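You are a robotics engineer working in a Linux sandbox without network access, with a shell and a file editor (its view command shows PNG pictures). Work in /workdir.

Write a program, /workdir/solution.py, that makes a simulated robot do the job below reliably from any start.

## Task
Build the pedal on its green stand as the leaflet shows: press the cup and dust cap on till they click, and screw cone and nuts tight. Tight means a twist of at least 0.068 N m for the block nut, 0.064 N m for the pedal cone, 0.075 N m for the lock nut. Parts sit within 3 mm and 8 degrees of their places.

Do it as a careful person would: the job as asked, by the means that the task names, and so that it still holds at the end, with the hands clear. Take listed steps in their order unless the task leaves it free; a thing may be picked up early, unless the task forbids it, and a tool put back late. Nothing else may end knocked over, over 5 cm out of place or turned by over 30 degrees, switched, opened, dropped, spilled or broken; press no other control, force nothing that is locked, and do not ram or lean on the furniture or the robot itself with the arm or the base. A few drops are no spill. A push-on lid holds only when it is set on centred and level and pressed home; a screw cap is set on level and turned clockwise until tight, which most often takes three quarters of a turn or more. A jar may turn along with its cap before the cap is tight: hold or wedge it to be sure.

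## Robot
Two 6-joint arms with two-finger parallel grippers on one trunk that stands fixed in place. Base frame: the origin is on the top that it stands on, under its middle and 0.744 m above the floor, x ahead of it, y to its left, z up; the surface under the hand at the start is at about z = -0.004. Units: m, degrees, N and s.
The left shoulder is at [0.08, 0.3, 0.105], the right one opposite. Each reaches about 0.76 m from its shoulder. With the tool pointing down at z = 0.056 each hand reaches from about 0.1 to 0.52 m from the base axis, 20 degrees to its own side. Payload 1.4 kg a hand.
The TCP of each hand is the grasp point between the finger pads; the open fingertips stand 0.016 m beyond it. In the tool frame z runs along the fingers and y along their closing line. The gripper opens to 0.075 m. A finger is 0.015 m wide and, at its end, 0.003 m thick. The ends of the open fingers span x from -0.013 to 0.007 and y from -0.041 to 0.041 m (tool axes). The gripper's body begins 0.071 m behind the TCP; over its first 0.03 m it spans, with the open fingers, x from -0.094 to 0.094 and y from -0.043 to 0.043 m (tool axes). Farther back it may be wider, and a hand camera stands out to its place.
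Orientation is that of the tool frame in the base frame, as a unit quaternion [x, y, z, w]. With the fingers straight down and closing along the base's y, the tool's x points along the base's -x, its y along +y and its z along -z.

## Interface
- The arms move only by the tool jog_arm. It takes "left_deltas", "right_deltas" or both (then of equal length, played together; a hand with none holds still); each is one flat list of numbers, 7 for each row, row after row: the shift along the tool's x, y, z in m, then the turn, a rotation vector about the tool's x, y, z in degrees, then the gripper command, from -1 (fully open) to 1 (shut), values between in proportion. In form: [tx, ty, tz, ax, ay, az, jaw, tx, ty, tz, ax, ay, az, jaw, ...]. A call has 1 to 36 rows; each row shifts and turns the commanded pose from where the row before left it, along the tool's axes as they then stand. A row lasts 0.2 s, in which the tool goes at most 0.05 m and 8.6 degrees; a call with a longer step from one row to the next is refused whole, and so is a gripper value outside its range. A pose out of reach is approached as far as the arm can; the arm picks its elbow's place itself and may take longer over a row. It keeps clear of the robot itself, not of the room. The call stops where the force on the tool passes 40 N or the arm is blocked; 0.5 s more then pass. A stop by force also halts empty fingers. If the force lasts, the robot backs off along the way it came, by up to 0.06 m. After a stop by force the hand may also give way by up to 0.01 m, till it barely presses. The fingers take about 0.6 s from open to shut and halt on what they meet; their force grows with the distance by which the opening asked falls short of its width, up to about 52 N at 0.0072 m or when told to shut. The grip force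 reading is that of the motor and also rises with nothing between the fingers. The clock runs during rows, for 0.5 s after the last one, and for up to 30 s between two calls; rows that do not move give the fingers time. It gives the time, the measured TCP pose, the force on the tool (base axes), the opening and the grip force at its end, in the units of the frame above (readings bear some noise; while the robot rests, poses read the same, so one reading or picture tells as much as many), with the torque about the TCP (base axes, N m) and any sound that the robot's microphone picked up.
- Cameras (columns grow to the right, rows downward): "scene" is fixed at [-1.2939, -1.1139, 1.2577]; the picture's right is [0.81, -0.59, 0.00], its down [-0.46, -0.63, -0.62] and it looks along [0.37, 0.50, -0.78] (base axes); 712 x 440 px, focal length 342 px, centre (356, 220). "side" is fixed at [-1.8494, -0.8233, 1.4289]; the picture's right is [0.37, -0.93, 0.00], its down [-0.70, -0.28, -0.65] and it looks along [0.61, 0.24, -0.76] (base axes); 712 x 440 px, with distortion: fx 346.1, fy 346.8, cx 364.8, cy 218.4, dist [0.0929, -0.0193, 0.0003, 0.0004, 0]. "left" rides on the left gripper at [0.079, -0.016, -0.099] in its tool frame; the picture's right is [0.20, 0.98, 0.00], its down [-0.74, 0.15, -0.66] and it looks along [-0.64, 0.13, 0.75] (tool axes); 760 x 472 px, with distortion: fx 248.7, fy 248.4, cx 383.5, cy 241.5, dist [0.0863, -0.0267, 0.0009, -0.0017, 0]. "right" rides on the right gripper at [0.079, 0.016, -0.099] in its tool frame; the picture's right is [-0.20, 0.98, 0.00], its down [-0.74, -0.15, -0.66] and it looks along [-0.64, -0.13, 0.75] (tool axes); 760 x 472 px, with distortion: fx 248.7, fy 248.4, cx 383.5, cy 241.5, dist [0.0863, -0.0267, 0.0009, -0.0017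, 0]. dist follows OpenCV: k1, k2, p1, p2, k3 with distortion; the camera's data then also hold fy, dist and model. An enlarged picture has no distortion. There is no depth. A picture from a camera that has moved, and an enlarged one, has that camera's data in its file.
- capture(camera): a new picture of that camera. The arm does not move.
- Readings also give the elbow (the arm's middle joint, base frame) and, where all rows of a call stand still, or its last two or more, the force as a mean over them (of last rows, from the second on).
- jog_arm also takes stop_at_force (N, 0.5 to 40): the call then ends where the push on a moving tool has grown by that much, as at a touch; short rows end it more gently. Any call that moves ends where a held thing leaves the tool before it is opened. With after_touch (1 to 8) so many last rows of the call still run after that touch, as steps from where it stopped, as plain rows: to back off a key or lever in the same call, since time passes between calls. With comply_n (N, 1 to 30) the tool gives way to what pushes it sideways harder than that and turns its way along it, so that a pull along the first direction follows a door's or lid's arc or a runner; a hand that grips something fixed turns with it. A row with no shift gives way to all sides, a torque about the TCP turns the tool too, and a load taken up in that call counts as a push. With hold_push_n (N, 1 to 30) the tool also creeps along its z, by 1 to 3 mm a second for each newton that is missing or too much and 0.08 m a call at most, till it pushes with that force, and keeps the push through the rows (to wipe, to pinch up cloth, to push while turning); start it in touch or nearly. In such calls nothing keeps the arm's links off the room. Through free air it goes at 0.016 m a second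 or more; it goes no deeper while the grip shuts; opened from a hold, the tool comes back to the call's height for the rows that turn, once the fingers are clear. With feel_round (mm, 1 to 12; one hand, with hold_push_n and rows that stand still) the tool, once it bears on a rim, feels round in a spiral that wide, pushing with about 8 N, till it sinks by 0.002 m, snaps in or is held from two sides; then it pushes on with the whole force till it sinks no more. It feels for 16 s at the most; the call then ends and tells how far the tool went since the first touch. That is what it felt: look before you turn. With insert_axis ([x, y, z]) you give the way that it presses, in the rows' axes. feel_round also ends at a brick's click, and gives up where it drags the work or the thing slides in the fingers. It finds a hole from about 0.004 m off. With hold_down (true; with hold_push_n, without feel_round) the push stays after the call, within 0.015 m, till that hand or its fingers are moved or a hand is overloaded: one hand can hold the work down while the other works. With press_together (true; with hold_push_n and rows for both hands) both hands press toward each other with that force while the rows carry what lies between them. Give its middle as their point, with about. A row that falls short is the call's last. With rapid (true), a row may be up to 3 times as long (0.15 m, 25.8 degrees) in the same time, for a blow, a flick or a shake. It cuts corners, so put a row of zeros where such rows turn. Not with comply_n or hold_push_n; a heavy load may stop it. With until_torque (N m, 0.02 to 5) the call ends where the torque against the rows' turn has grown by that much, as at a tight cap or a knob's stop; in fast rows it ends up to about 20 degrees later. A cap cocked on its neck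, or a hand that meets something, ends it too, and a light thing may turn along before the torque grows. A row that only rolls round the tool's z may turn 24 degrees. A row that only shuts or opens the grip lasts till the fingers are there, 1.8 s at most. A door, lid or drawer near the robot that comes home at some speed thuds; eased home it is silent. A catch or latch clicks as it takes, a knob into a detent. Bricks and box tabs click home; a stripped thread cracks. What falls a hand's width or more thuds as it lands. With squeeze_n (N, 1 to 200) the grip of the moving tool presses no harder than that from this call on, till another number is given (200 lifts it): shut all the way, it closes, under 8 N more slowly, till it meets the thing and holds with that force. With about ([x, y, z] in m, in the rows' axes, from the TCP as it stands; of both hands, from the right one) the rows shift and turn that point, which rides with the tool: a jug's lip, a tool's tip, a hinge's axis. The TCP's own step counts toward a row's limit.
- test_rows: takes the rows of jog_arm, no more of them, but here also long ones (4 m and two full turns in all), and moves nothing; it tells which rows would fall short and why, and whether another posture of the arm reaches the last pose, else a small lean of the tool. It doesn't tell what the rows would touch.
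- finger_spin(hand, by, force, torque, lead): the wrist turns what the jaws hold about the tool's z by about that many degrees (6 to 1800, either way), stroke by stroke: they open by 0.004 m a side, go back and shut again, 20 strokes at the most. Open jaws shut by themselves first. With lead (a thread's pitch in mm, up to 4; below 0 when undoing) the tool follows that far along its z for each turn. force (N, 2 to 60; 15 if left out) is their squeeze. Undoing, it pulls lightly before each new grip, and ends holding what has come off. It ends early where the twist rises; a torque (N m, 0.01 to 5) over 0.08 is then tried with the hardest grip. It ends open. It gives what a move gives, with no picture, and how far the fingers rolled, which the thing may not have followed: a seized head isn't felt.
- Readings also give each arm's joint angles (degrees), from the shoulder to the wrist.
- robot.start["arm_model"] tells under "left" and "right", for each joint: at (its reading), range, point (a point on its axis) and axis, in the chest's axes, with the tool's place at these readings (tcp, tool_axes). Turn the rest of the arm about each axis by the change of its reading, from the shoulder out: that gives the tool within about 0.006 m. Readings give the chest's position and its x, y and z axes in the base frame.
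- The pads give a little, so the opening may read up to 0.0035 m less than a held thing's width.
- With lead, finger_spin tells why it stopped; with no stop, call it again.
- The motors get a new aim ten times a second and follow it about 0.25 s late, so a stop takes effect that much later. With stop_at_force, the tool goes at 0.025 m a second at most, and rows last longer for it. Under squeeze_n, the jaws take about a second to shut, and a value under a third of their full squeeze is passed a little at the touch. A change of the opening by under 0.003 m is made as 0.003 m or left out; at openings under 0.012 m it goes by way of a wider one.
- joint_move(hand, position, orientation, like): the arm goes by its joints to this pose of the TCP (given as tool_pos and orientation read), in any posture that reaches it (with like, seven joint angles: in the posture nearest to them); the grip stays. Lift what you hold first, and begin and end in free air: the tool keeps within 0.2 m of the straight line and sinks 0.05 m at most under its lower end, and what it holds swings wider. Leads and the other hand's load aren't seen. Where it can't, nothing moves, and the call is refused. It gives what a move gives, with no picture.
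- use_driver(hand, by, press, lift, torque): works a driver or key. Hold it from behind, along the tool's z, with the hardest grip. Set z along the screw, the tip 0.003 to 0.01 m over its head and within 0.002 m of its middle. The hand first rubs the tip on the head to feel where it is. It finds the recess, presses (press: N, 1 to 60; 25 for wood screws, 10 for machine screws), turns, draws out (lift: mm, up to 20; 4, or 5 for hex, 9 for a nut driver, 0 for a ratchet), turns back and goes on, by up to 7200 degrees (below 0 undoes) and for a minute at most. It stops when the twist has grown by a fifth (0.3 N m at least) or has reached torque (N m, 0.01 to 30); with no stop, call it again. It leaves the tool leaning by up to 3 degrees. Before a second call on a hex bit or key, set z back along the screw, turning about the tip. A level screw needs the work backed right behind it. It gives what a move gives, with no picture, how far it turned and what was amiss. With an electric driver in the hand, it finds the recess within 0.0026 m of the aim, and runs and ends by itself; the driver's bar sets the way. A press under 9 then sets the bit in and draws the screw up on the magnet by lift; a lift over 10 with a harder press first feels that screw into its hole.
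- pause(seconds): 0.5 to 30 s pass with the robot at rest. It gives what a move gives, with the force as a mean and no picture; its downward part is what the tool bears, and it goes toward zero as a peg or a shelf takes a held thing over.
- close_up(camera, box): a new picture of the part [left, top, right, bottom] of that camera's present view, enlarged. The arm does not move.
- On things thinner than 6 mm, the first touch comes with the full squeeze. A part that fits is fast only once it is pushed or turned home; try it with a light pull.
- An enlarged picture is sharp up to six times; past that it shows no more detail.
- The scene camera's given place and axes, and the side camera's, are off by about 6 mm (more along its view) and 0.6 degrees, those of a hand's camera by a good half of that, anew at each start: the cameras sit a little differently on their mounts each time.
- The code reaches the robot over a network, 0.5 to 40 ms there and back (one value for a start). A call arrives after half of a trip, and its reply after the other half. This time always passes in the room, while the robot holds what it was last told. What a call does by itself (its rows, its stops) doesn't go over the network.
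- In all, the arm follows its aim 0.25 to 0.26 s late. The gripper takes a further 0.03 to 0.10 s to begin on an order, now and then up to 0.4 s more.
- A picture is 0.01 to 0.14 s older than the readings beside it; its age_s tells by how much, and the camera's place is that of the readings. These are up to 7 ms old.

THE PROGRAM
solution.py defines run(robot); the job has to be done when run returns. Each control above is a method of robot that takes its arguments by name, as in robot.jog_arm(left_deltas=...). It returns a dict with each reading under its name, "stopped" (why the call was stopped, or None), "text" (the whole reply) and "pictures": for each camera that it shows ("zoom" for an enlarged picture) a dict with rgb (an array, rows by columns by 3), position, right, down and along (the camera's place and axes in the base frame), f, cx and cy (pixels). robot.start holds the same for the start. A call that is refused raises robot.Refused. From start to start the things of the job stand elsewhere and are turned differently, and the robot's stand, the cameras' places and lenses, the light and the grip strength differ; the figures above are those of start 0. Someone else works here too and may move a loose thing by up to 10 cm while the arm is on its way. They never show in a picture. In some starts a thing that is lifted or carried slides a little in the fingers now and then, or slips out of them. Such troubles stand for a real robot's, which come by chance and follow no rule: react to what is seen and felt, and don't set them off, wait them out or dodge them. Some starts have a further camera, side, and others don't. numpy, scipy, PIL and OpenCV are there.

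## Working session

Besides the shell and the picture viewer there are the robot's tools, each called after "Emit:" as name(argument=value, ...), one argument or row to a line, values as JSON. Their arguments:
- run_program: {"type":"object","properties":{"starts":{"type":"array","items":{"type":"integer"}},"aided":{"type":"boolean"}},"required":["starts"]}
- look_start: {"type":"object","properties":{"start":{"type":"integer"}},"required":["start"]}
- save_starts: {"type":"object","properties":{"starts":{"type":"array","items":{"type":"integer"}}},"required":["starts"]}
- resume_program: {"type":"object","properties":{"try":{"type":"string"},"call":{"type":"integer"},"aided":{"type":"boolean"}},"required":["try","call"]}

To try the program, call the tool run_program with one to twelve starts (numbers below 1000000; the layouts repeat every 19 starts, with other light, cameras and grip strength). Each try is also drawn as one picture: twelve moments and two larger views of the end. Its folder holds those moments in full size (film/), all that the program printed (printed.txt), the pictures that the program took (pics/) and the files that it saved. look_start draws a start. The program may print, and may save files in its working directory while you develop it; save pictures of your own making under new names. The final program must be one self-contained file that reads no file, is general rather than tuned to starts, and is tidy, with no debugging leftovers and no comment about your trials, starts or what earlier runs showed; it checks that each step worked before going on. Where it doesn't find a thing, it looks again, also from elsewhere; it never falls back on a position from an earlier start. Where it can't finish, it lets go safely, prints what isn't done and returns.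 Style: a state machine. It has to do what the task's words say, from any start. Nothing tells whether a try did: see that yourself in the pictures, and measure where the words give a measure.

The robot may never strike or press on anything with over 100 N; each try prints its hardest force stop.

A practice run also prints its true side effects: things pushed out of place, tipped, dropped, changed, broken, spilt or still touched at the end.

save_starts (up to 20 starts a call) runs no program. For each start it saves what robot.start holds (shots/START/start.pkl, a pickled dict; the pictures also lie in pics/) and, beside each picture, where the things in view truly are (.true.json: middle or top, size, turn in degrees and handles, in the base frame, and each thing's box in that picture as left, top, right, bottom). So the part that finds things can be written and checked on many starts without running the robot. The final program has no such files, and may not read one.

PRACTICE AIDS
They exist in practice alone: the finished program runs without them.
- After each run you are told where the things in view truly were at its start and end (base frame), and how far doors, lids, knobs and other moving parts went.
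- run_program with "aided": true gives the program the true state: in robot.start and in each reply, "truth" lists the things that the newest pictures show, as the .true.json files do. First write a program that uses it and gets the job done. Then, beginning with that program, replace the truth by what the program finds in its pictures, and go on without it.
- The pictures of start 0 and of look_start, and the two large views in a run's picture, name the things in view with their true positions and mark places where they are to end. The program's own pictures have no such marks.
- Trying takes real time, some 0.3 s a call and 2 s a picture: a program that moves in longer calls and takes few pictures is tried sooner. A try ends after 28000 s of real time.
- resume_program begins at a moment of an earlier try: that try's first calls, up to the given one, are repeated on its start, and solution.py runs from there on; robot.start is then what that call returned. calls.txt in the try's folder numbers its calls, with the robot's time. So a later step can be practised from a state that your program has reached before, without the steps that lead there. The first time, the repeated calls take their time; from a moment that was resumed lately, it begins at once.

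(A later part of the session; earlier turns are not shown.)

View /workdir/pics/m.png

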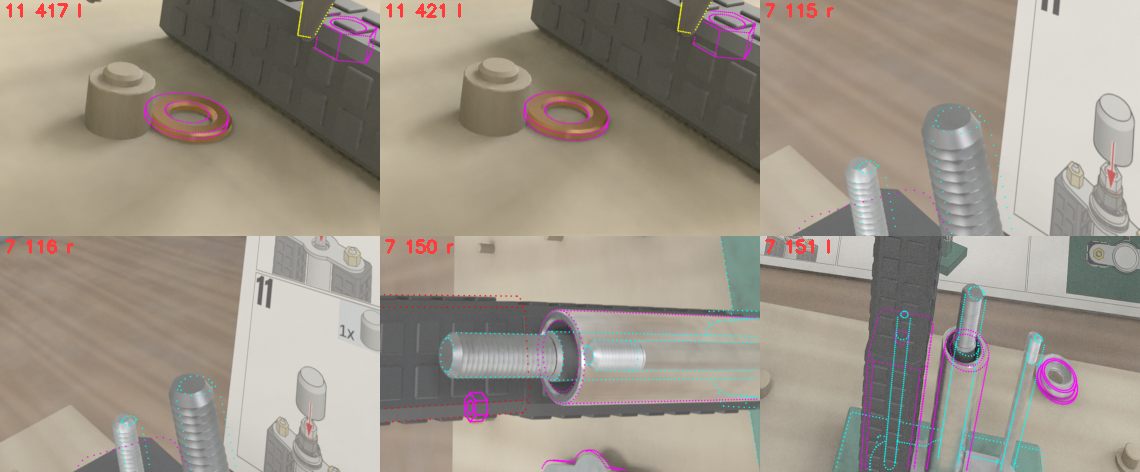

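```bash
cd /workdir && ls && wc -l src/*.py
```

```text
bak
dev
pics
runs
shots
solution.py
src
start0
summ.py
     7 src/0_head.py
   111 src/a_geom.py
   212 src/b_shape.py
   248 src/c_kit.py
   193 src/d_view.py
   100 src/e_kin.py
   238 src/f_arm.py
    94 src/g_find.py
   232 src/h_cell.py
   144 src/i_gauge.py
   295 src/j_plan.py
   250 src/k_skill.py
   139 src/l_fix.py
   198 src/m_search.py
   177 src/n_job.py
  2638 total
```

```bash
cd /workdir && cat src/0_head.py src/a_geom.py src/b_shape.py src/c_kit.py
```

```text
"""Builds a rubber-block pedal on its stand with two soft arms.

Both arms first calibrate themselves against the stand with their hand cameras. Every part is then found by fitting
its outline to close pictures, picked up, regripped if need be, and threaded on while the other hand's camera watches
from aside. Nuts are screwed in strokes about their axis until the twist is felt, and push fits are pressed until they
click. The class Job at the end is the state machine that strings these skills together.
"""
import copy
import enum
import itertools
from collections.abc import Sequence
from dataclasses import dataclass
from functools import cached_property

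import cv2
import numpy as np
from numpy.linalg import inv as inverse
from scipy.linalg import block_diag
from scipy.spatial import ConvexHull, KDTree
from scipy.spatial.transform import Rotation

MM = 1e-3
DEG = np.pi / 180
EX, EY, EZ = np.eye(3)


# ---------------------------------------------------------------- geometry

def unit(v):
    v = np.asarray(v, float)
    return v / np.maximum(np.linalg.norm(v, axis=-1, keepdims=True), 1e-12)


def norm(v):
    return float(np.linalg.norm(v))


def wrap(angle, period=2 * np.pi):
    return (angle + period / 2) % period - period / 2


def heading(v):
    return float(np.arctan2(v[1], v[0]))


def level(azimuth):
    return np.array([np.cos(azimuth), np.sin(azimuth), 0.0])


def rotation(vector):
    return cv2.Rodrigues(np.asarray(vector, float))[0]


def rotation_vector(matrix):
    return Rotation.from_matrix(matrix).as_rotvec()


def skew(v):
    return np.array([[0, -v[2], v[1]], [v[2], 0, -v[0]], [-v[1], v[0], 0]], float)


def upright(axis):
    """The least turn that takes z onto axis."""
    hinge = np.cross(EZ, axis)
    return rotation((unit(hinge) if norm(hinge) > 1e-9 else EX) * np.arctan2(norm(hinge), axis[2]))


def pose(position=(0, 0, 0), axes=None):
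    result = np.eye(4)
    result[:3, 3] = position
    if axes is not None:
        result[:3, :3] = axes
    return result


def apply(frame, points):
    return np.asarray(points, float) @ frame[:3, :3].T + frame[:3, 3]


def levelled(frame):
    return pose(frame[:3, 3], rotation(EZ * heading(frame[:3, 0])))


def shifted(frame, by):
    return pose(by) @ frame


def turned(frame, vector, about):
    turn = rotation(vector)
    return pose(about - turn @ about, turn) @ frame


def nudged(frame, twist):
    """The frame after a shift and a turn about its own origin, both in the outer axes."""
    return pose(frame[:3, 3] + twist[:3], rotation(twist[3:]) @ frame[:3, :3])


def difference(frame, reference):
    """The twist that nudges reference onto frame."""
    return np.r_[frame[:3, 3] - reference[:3, 3], rotation_vector(frame[:3, :3] @ reference[:3, :3].T)]


def lever(arm):
    """Maps the twist of a body at one point to its twist at the point that lies arm from there."""
    result = np.eye(6)
    result[:3, 3:] = -skew(arm)
    return result


def spread(shift, turn):
    return np.diag(np.r_[np.broadcast_to(shift, 3), np.broadcast_to(turn, 3)] ** 2.0)


def hand_axes(azimuth, tilt):
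    """Fingers that lean by tilt from straight down toward azimuth and close along a level line."""
    return rotation(EZ * azimuth) @ rotation(-EY * tilt) @ np.diag([-1.0, 1.0, -1.0])
def trace(*a):  # DEV
    with open("log.txt", "a") as f: print(*a, file=f)  # DEV
from a_geom import *


# ---------------------------------------------------------------- shapes

class Shape:
    """A solid made of convex pieces, with the edges by which it is known in a picture. Sizes in mm."""

    def __init__(self, step):
        self.step = step
        self.points = np.zeros((0, 3))
        self.tangents = np.zeros((0, 3))
        self.cones = []
        self.balls = []
        self.pieces = []
        self.hulls = []
        self.corners = np.zeros((0, 3))

    def _edge(self, points, tangents):
        self.points = np.vstack([self.points, points * MM])
        self.tangents = np.vstack([self.tangents, np.broadcast_to(unit(tangents), points.shape)])
        return self

    def _fractions(self, length, least=1):
        count = max(least, round(length / self.step))
        return (np.arange(count) + 0.5) / count

    def line(self, start, end):
        start, end = np.array(start, float), np.array(end, float)
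        return self._edge(start + self._fractions(norm(end - start))[:, None] * (end - start), end - start)

    def ring(self, radius, z, x=0.0, start=0.0, sweep=2 * np.pi):
        angle = start + sweep * self._fractions(sweep * radius, round(2 * sweep))
        c, s = np.cos(angle), np.sin(angle)
        return self._edge(np.c_[x + radius * c, radius * s, z + 0 * c], np.c_[-s, c, 0 * c])

    def solid(self, corners):
        corners = np.array(corners, float) * MM
        self.pieces.append(ConvexHull(corners))
        self.hulls.append(np.unique(self.pieces[-1].equations.round(7), axis=0))
        self.corners = np.vstack([self.corners, corners])
        return self

    def lathe(self, profile, x=0.0, smooth=()):
        """A round body from (radius, z) pairs, bottom up; at the pairs numbered in smooth no edge shows."""
        angle = np.arange(16) * np.pi / 8
        for i, (radius, z) in enumerate(profile):
            if i not in smooth:
                self.ring(radius, z, x)
        for (r0, z0), (r1, z1) in zip(profile, profile[1:]):
            if z1 > z0:
                self.cones.append((x, r0, z0, r1, z1))
                self.solid([(x + r * np.cos(a), r * np.sin(a), z) for r, z in ((r0, z0), (r1, z1)) for a in angle])
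        return self

    def tube(self, inner, outer, low, high):
        self.cones.append((0, outer, low, outer, high))
        for pair in itertools.pairwise(np.linspace(0, 2 * np.pi, 13)):
            self.solid([r * level(angle) + z * EZ for angle in pair for r in (inner + 0.2, outer) for z in (low, high)])
        return self.ring(outer, low).ring(outer, high).ring(inner, high)

    def ball(self, centre, radius):
        self.balls.append((centre, radius))
        return self.solid(centre + radius * unit([n for n in itertools.product((-1, 0, 1), repeat=3) if any(n)]))

    def prism(self, polygon, low, high, upright_edges=True):
        for a, b in zip(polygon, np.roll(polygon, 1, axis=0)):
            self.line((*a, low), (*b, low)).line((*a, high), (*b, high))
            if upright_edges:
                self.line((*a, low), (*a, high))
        return self.solid([(*p, z) for p in polygon for z in (low, high)])

    def edges(self, eye):
        """Points and tangents of the fixed edges and of the round sides' outline as seen from eye."""
        points, tangents = [self.points], [self.tangents]
        for x, r0, z0, r1, z1 in self.cones:
            to_eye = eye / MM - (x, 0, z0)
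            cosine = (r0 + (r1 - r0) * to_eye[2] / (z1 - z0)) / max(norm(to_eye[:2]), 1e-6)
            if abs(cosine) < 1:
                along = self._fractions(np.hypot(r1 - r0, z1 - z0))[:, None]
                for sign in (-1, 1):
                    out = level(heading(to_eye) + sign * np.arccos(cosine))
                    start, end = r0 * out + (x, 0, z0), r1 * out + (x, 0, z1)
                    points.append((start + along * (end - start)) * MM)
                    tangents.append(np.tile(unit(end - start), (len(along), 1)))
        for centre, radius in self.balls:
            axes = upright(eye / MM - centre)
            out = np.array([level(angle) for angle in np.arange(8) * np.pi / 4]) @ axes.T
            points.append((centre + radius * out) * MM)
            tangents.append(np.cross(axes[:, 2], out))
        return np.vstack(points), np.vstack(tangents)

    @cached_property
    def box(self):
        return self.corners.min(axis=0), self.corners.max(axis=0)

    @cached_property
    def middle(self):
        return sum(self.box) / 2

    @cached_property
    def radius(self):
        return float(np.linalg.norm(self.corners - self.middle, axis=1).max())

    @cached_property
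    def bevelled(self):
        """The pieces' planes, with further ones that touch their sharp corners."""
        normals = unit([n for n in itertools.product((-1, 0, 1), repeat=3) if 0 < np.count_nonzero(n) < 3])
        return [np.vstack([planes, np.c_[normals, -(normals @ piece.points.T).max(axis=1)]])
                for planes, piece in zip(self.hulls, self.pieces)]

    @cached_property
    def wires(self):
        """Points along all edges of the convex pieces."""
        spacing, points = np.clip(self.radius / 16, 3 * MM, 15 * MM), [self.corners]
        for hull in self.pieces:
            for face, corners in enumerate(hull.simplices):
                for k, neighbour in enumerate(hull.neighbors[face]):
                    if neighbour > face and hull.equations[face, :3] @ hull.equations[neighbour, :3] < 0.999:
                        start, end = hull.points[np.delete(corners, k)]
                        points.append(np.linspace(start, end, int(norm(end - start) / spacing) + 2)[1:-1])
        points = np.vstack(points)
        return points[np.unique(np.round(2 * points / spacing), axis=0, return_index=True)[1]]

    def hides(self, points, eye, margin):
        """Which of the points this solid, grown by margin, hides from eye."""
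        result = np.zeros(len(points), bool)
        sight = eye - points
        nearest = np.clip(((self.middle - points) * sight).sum(axis=1) / (sight ** 2).sum(axis=1), 0, 1)
        passing = np.linalg.norm(points + nearest[:, None] * sight - self.middle, axis=1) < self.radius + margin
        points = points[passing]
        for hull in self.hulls if len(points) else ():
            near = points @ hull[:, :3].T + hull[:, 3] - margin
            rise = hull[:, :3] @ eye + hull[:, 3] - margin - near
            rise[np.abs(rise) < 1e-12] = 1e-12
            crossing = -near / rise
            enter = np.where(rise < 0, crossing, 0.0).max(axis=1, initial=0.0)
            leave = np.where(rise > 0, crossing, 1.0).min(axis=1, initial=1.0)
            result[passing] |= enter < leave
        return result

    def box_gap(self, points):
        return np.linalg.norm(points - np.clip(points, *self.box), axis=-1)

    def gap(self, points, enough):
        """About the least distance between the points and this solid, or enough if it is more than that."""
        points = points[self.box_gap(points) <= max(enough, 0)]
        for planes in self.bevelled if len(points) else ():
            enough = (points @ planes[:, :3].T + planes[:, 3]).max(axis=1).min(initial=enough)
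        return enough


def rectangle(half_x, half_y, x=0.0):
    return np.array([(x + half_x, half_y), (x - half_x, half_y), (x - half_x, -half_y), (x + half_x, -half_y)])


def hexagon(flats):
    return np.array([level(a)[:2] for a in (np.arange(6) + 0.5) * np.pi / 3]) * flats / np.sqrt(3)


def stadium(half_span, radius):
    arc = np.array([level(a)[:2] for a in np.linspace(-np.pi / 2, np.pi / 2, 13)]) * radius + (half_span, 0)
    return np.vstack([arc, -arc])


def hidden(points, eye, bodies, margin):
    """Which of the points the bodies, a list of (shape, pose), hide from eye."""
    result = np.zeros(len(points), bool)
    for shape, frame in bodies:
        back = inverse(frame)
        result |= shape.hides(apply(back, points), apply(back, eye), margin)
    return result


def visible_edges(bodies, eye, blockers=()):
    """Edge points and tangents of the bodies that neither they nor the blockers hide."""
    points, tangents = [], []
    for shape, frame in bodies:
        p, t = shape.edges(apply(inverse(frame), eye))
        points.append(apply(frame, p))
        tangents.append(t @ frame[:3, :3].T)
    points, tangents = np.vstack(points), np.vstack(tangents)
    for group, margin in ((bodies, -0.08 * MM), (blockers, 0.4 * MM)):
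        shown = ~hidden(points, eye, group, margin)
        points, tangents = points[shown], tangents[shown]
    return points, tangents


def clearance(bodies, others, enough):
    """The least distance between two lists of bodies, or enough if it is more than that."""
    for shape, frame in bodies:
        for other, other_frame in others:
            between = inverse(other_frame) @ frame
            if other.box_gap(apply(between, shape.middle)) - shape.radius < enough:
                enough = other.gap(apply(between, shape.wires), enough)
                enough = shape.gap(apply(inverse(between), other.wires), enough)
    return enough


def tightness(*pairs):
    """How far (bodies, others, least, ample) fall short of ample room in mm; None if any has less than the least."""
    total = 0.0
    for bodies, others, least, ample in pairs:
        room = clearance(bodies, others, ample * MM) / MM
        if room < least:
            return None
        total += 0.5 * (ample - room) / (ample - least)
    return total


def placed(bodies, frame):
    return [(shape, frame @ own) for shape, own in bodies]
from b_shape import *


# ---------------------------------------------------------------- the robot's and the kit's bodies

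def finger_shape(side):
    """One finger in the hand's axes, with its pad in the plane y = 0."""
    shape = Shape(1).line((-4.3, 0, 16), (-37.9, 0.27 * side, -21))
    shape.line((6.5, 3.15 * side, 15), (7.2, 7.6 * side, -11.3)).line((7.2, 7.6 * side, -11.3), (7.4, 11.5 * side, -21))
    shape.step = 0.3
    shape.line((6.5, 0, 16), (-4.3, 0, 16)).line((6.5, 0, 16), (6.5, 2.5 * side, 16))
    sections = [(16, -4.3, 6.5, 3.0), (-11.3, -29.1, 7.2, 7.6), (-21, -37.9, 7.4, 11.5), (-56, -72, 8, 28), (-71, -88, 8, 8)]
    for pair in zip(sections, sections[1:]):
        shape.solid([(x, y * side, z) for z, far, near, thick in pair for x in (far, near) for y in (0, thick)])
    return shape


def box_shape(x, y, z):
    return Shape(10).solid(list(itertools.product(x, y, z)))


def add_plate(shape, low, high):
    """The outline that both plates of the pedal have."""
    neck = np.arcsin(9.45 / 14)
    for z, side in itertools.product((low, high), (-1, 1)):
        shape.ring(9, z, 26 * side, -side * np.pi / 2, np.pi)
        shape.ring(14, z, 0, neck + (side < 0) * np.pi, np.pi - 2 * neck)
        for y in (-1, 1):
            shape.line((14 * side * np.cos(neck), 9.45 * y, z), (26 * side, 9 * y, z))
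    shape.solid([(*p, z) for p in stadium(26, 9) for z in (low, high)])
    return shape.lathe([(14, low), (14, high)], smooth=(0, 1))


def stand_shape():
    shape = Shape(2).prism(rectangle(54.7, 39.7), 2.5, 18.6).lathe([(16, 18.6), (16, 34.1)])
    for side in (-1, 1):
        shape.prism(rectangle(4.9, 11.7, 29 * side), 18.6, 52.6)
    shape.step = 1.2
    for side in (-1, 1):
        shape.lathe([(2.5, 55.5), (2.5, 137.6), (2.5, 146.75), (1.45, 148)], 26 * side, smooth=(2,))
    shape.lathe([(4.5, 65), (4.5, 138), (3.9, 139), (3.9, 163.5), (2.9, 165)], smooth=(0, 2, 3))
    return add_plate(shape, 53, 55.5)


def leaflet_shape():
    (front, low), (back, high) = LEAFLET_SHEET
    shape = Shape(10).solid([(x, y, z) for x in (-210, 210) for y, z in ((front, low), (97, 0), (97, high), (back, high))])
    for x, y, z in ((-210, front, low), (210, back, high)):
        shape.line((x, front, low), (x, back, high)).line((-210, y, z), (210, y, z))
    return shape


FINGERS = {side: finger_shape(side) for side in (-1, 1)}
PAD = np.array([1.1, 0, 10.6]) * MM
TIP_CORNERS = np.array([(-4.3, 0, 16), (6.5, 0, 16)]) * MM
PALM = box_shape((-94, 8), (-45, 45), (-100, -71)).lathe([(38, -195), (38, -100)], -44)
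CAMERA_CASE = box_shape((-22, 22), (-22, 50), (-26, -1))
LINK_RADII = (45, 42, 38)
POLE = Shape(10).lathe([(60, -10), (60, 30)]).lathe([(25, 30), (25, 700)])
STAND = stand_shape()
BOARD_HALF = np.array([280, 110]) * MM
TABLE_LEVEL = -12 * MM
BOARD = Shape(8).prism(rectangle(*BOARD_HALF / MM), TABLE_LEVEL / MM, 0)
PEG = Shape(10).lathe([(4, 0), (4, 16)])
HERE = np.eye(4)
LEAFLET_SHEET = np.array([(-95, 4), (76, 263)])
LEAFLET = leaflet_shape()
TABLE = box_shape((-700, 700), (-500, 400), (-60, -12))
WALL = box_shape((-700, 900), (390, 600), (0, 800))
CLUTTER = box_shape((-700, 700), (-500, 400), (-60, 85))


def block_shape():
    corners = [(rotation(EZ * k * np.pi / 2) @ (11.5, y, 0))[:2] for k in range(4) for y in (-9.05, 9.05)]
    return Shape(1.5).prism(corners, 0, 80).ring(2.86, 0).ring(2.86, 80)


def plate_shape():
    shape = add_plate(Shape(1), 0.15, 2.35)
    for (radius, x), z in itertools.product([(2.9, -26), (6.85, 0), (2.9, 26)], (0.15, 2.35)):
        shape.ring(radius, z, x)
    return shape


def nut_shape(flats, height, bore):
    return Shape(0.5).prism(hexagon(flats), 0, height).ring(bore, 0).ring(bore, height)


def cage_shape():
    shape = Shape(0.6).lathe([(8.83, 1.65), (8.83, 2.35)]).ring(4.5, 1.65).ring(4.5, 2.35)
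    for k in range(11):
        shape.ball(6.8 * level(k * 2 * np.pi / 11) + 2 * EZ, 1.83)
    return shape


@dataclass(frozen=True)
class Band:
    """A place on a part where fingers can close. Sizes in mm, angles in degrees."""
    width: float
    turns: Sequence  # the turns about the part's axis at which they can
    lowest: float  # how far down the fingertips reach when they come from above
    highest: float  # and how far up when they come from below
    x: float = 0.0
    cost: float = 0.0  # how much less sure the hold is


@dataclass(frozen=True, eq=False)
class Kind:
    """A kind of part. Its frame lies in the middle of its underside as it is built in."""
    name: str
    shape: Shape
    folds: int  # how many turns about its axis look alike; 0 if all do
    reversible: bool
    rests: Sequence  # the tilts of its axis at which it can lie, in degrees
    bands: Sequence
    squeeze: float = 18.0

    @property
    def height(self):
        return self.shape.box[1][2]

    @property
    def thin(self):
        return self.height < 5 * MM

    @property
    def keyed(self):
        """Whether its turn about its axis matters on the pedal."""
        return self.folds in (2, 4)

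    @property
    def swivels(self):
        """Whether it turns between the pads at the least touch."""
        return self.thin and not self.keyed

    def spins(self, spacing):
        """Turns about its axis, about spacing apart, that make it look different."""
        count = round(2 * np.pi / self.folds / spacing) if self.folds else 1
        return [pose(axes=rotation(EZ * 2 * np.pi * k / max(count * self.folds, 1))) for k in range(count)]

    def attitudes(self, tilt, spacing):
        """Its frames at one tilt for all headings, with its middle over the origin and its lowest point at z = 0."""
        lying = pose(axes=rotation(EY * tilt * DEG))
        lying = shifted(lying, -np.r_[apply(lying, self.shape.middle)[:2], apply(lying, self.shape.corners)[:, 2].min()])
        if tilt % 180 == 0:
            return [spin @ lying for spin in self.spins(spacing)]
        return [pose(axes=rotation(EZ * yaw)) @ lying for yaw in np.arange(0, np.pi * (2 - self.reversible), spacing)]


ALL_ROUND, FOUR_FLATS, SIX_FLATS = range(0, 360, 15), range(0, 360, 90), range(30, 360, 60)
BARREL = Kind("barrel", Shape(1).lathe([(8.73, 0), (8.73, 80)]).ring(6.63, 0).ring(6.63, 80),
              0, True, (0, 90), [Band(17.5, ALL_ROUND, 55, 25)], 30)
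BLOCK = Kind("tread block", block_shape(), 4, True, (0, 90),
             [Band(23, FOUR_FLATS, 55, 25), Band(23, FOUR_FLATS, 68, 12, cost=0.5), Band(23, FOUR_FLATS, 60, 20, -5, 1)], 35)
PLATE = Kind("end plate", plate_shape(), 2, True, (0,),
             [Band(18.4, (0, 180), -under, 2.5 + under, x, cost) for under, cost in ((5, 0), (-0.2, 3)) for x in (-21, 21)])
NUT = Kind("block nut", nut_shape(10, 6.9, 2.76), 6, True, (0, 90),
           [Band(10, SIX_FLATS, -1, 8), Band(10, SIX_FLATS, 1, 6, cost=0.5)])
CUP = Kind("cup", Shape(0.8).lathe([(6.4, 0), (6.4, 6), (13, 6), (13, 8)]).tube(9.77, 11.1, 8, 14).ring(4.9, 0),
           0, False, (0, 180, 42, 108), [Band(22.2, ALL_ROUND, 8.8, None), Band(26, ALL_ROUND, None, 13, cost=0.5)])
CAGE = Kind("ball cage", cage_shape(), 11, True, (0,),
            [Band(17.6, ALL_ROUND, -3.5, 7.5), Band(17.6, ALL_ROUND, 0.4, 3.6, cost=0.5)])
CONE = Kind("cone", Shape(0.6).prism(hexagon(14), 2.6, 9.4).lathe([(5.5, 0), (8.55, 2.6)]).ring(4.23, 9.4).ring(4.23, 0),
            6, False, (0, 180, 103), [Band(14, SIX_FLATS, 3.2, None), Band(17, ALL_ROUND, None, 5, cost=0.5)])
WASHER = Kind("washer", Shape(0.5).lathe([(8, 0.2), (8, 1.35)]).ring(4.22, 0.2).ring(4.22, 1.35),
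              0, True, (0,), [Band(16, ALL_ROUND, -5, 6.5), Band(16, ALL_ROUND, 0.1, 1.5, cost=0.5)])
LOCK_NUT = Kind("lock nut", nut_shape(12, 6.5, 4.18), 6, True, (0, 90),
                [Band(12, SIX_FLATS, 0.5, 6), Band(12, SIX_FLATS, 1.5, 5, cost=0.5)])
CAP = Kind("dust cap", Shape(0.8).lathe([(13, 0), (13, 22), (10.65, 26)], smooth=(1,)).ring(11.9, 0),
           0, False, (0, 180, 90), [Band(26, ALL_ROUND, 8, 14)], 25)


@dataclass(frozen=True, eq=False)
class Step:
    """One step of the leaflet. Lengths in mm."""
    kind: Kind
    x: float  # which of the two rods and the spindle takes the part
    mouths: tuple  # the heights at which it has to find its way over or into something
    rest: float  # the height to which it slides
    seat: float  # the height at which it ends
    peg: tuple  # where the board has a peg for it
    fixing: str = None
    hold: Band = None  # where the fingers screw or press it
    floor: float = 0.0  # and how low their tips may come for that
    torque: float = 0.0

    def frame(self, height=None, yaw=0.0):
        return pose((self.x * MM, 0, self.seat * MM if height is None else height), rotation(EZ * yaw))

    def held_at(self, height, yaw):
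        """The frame for the fingers to go by when the part is at this height."""
        return self.frame(max(height, (self.floor - self.hold.lowest) * MM), yaw)


STEPS = [Step(BARREL, 0, (165,), 55.5, 55.5, (-115, 50, 0)),
         Step(BLOCK, -26, (148,), 55.5, 55.5, (-235, 50, 0)),
         Step(BLOCK, 26, (148,), 55.5, 55.5, (-175, 50, 0)),
         Step(PLATE, 0, (165, 148), 135.5, 135.5, (-150, -45, 9)),
         Step(NUT, -26, (148,), 143, 138, (-240, -70, 6), "screw", Band(10, SIX_FLATS, -1, None), 139, 0.068),
         Step(NUT, 26, (148,), 143, 138, (-240, -20, 6), "screw", Band(10, SIX_FLATS, -1, None), 139, 0.068),
         Step(CUP, 0, (165,), 134, 132, (110, 50, 4), "press", Band(22.2, ALL_ROUND, 9.2, None)),
         Step(CAGE, 0, (165,), 141, 141, (170, 50, 8)),
         Step(CONE, 0, (165,), 150.6, 144.7, (230, 50, 5), "screw", Band(14, SIX_FLATS, 2.8, None), 147.3, 0.064),
         Step(WASHER, 0, (165,), 154.6, 154.6, (110, -40, 9)),
         Step(LOCK_NUT, 0, (165,), 162, 156.5, (170, -40, 6), "screw", Band(12, SIX_FLATS, -1, None), 157.5, 0.075),
         Step(CAP, 0, (165, 146), 142.4, 140.2, (230, -40, 0), "press", Band(0, ALL_ROUND, 27, None))]


@dataclass(eq=False)
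class Part:
    """A part, with its pose on the board or, while an arm holds it, in that hand."""
    kind: Kind
    frame: np.ndarray = None
    doubt: np.ndarray = None
    holder: object = None
    band: Band = None
    step: Step = None
    last_seen: np.ndarray = None
    clarity: float = 0.0  # how well it has shown in the hand

    @property
    def shape(self):
        return self.kind.shape

    @property
    def place(self):
        return self.holder.hand @ self.frame if self.holder else self.frame

    def pass_to(self, holder, frame):
        if self.holder:
            self.holder.part = None
        if holder:
            holder.part = self
        self.holder, self.frame, self.step, self.clarity = holder, frame, None, 0.0

    def build_in(self, step, height, yaw):
        self.pass_to(None, step.frame(height, yaw))
        self.step = step

    def lose(self):
        self.last_seen = self.place[:3, 3]
        self.pass_to(None, None)


def resting_doubt(kind, frame, shift):
    """The doubt about a part that lies on something."""
    carry, lean = lever(-frame[:3, :3] @ kind.shape.middle), 1 if abs(frame[2, 2]) > 0.95 else 4
    return carry @ spread(np.array([shift, shift, 2.5 * MM]), np.array([lean, lean, 6]) * DEG) @ carry.T
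```

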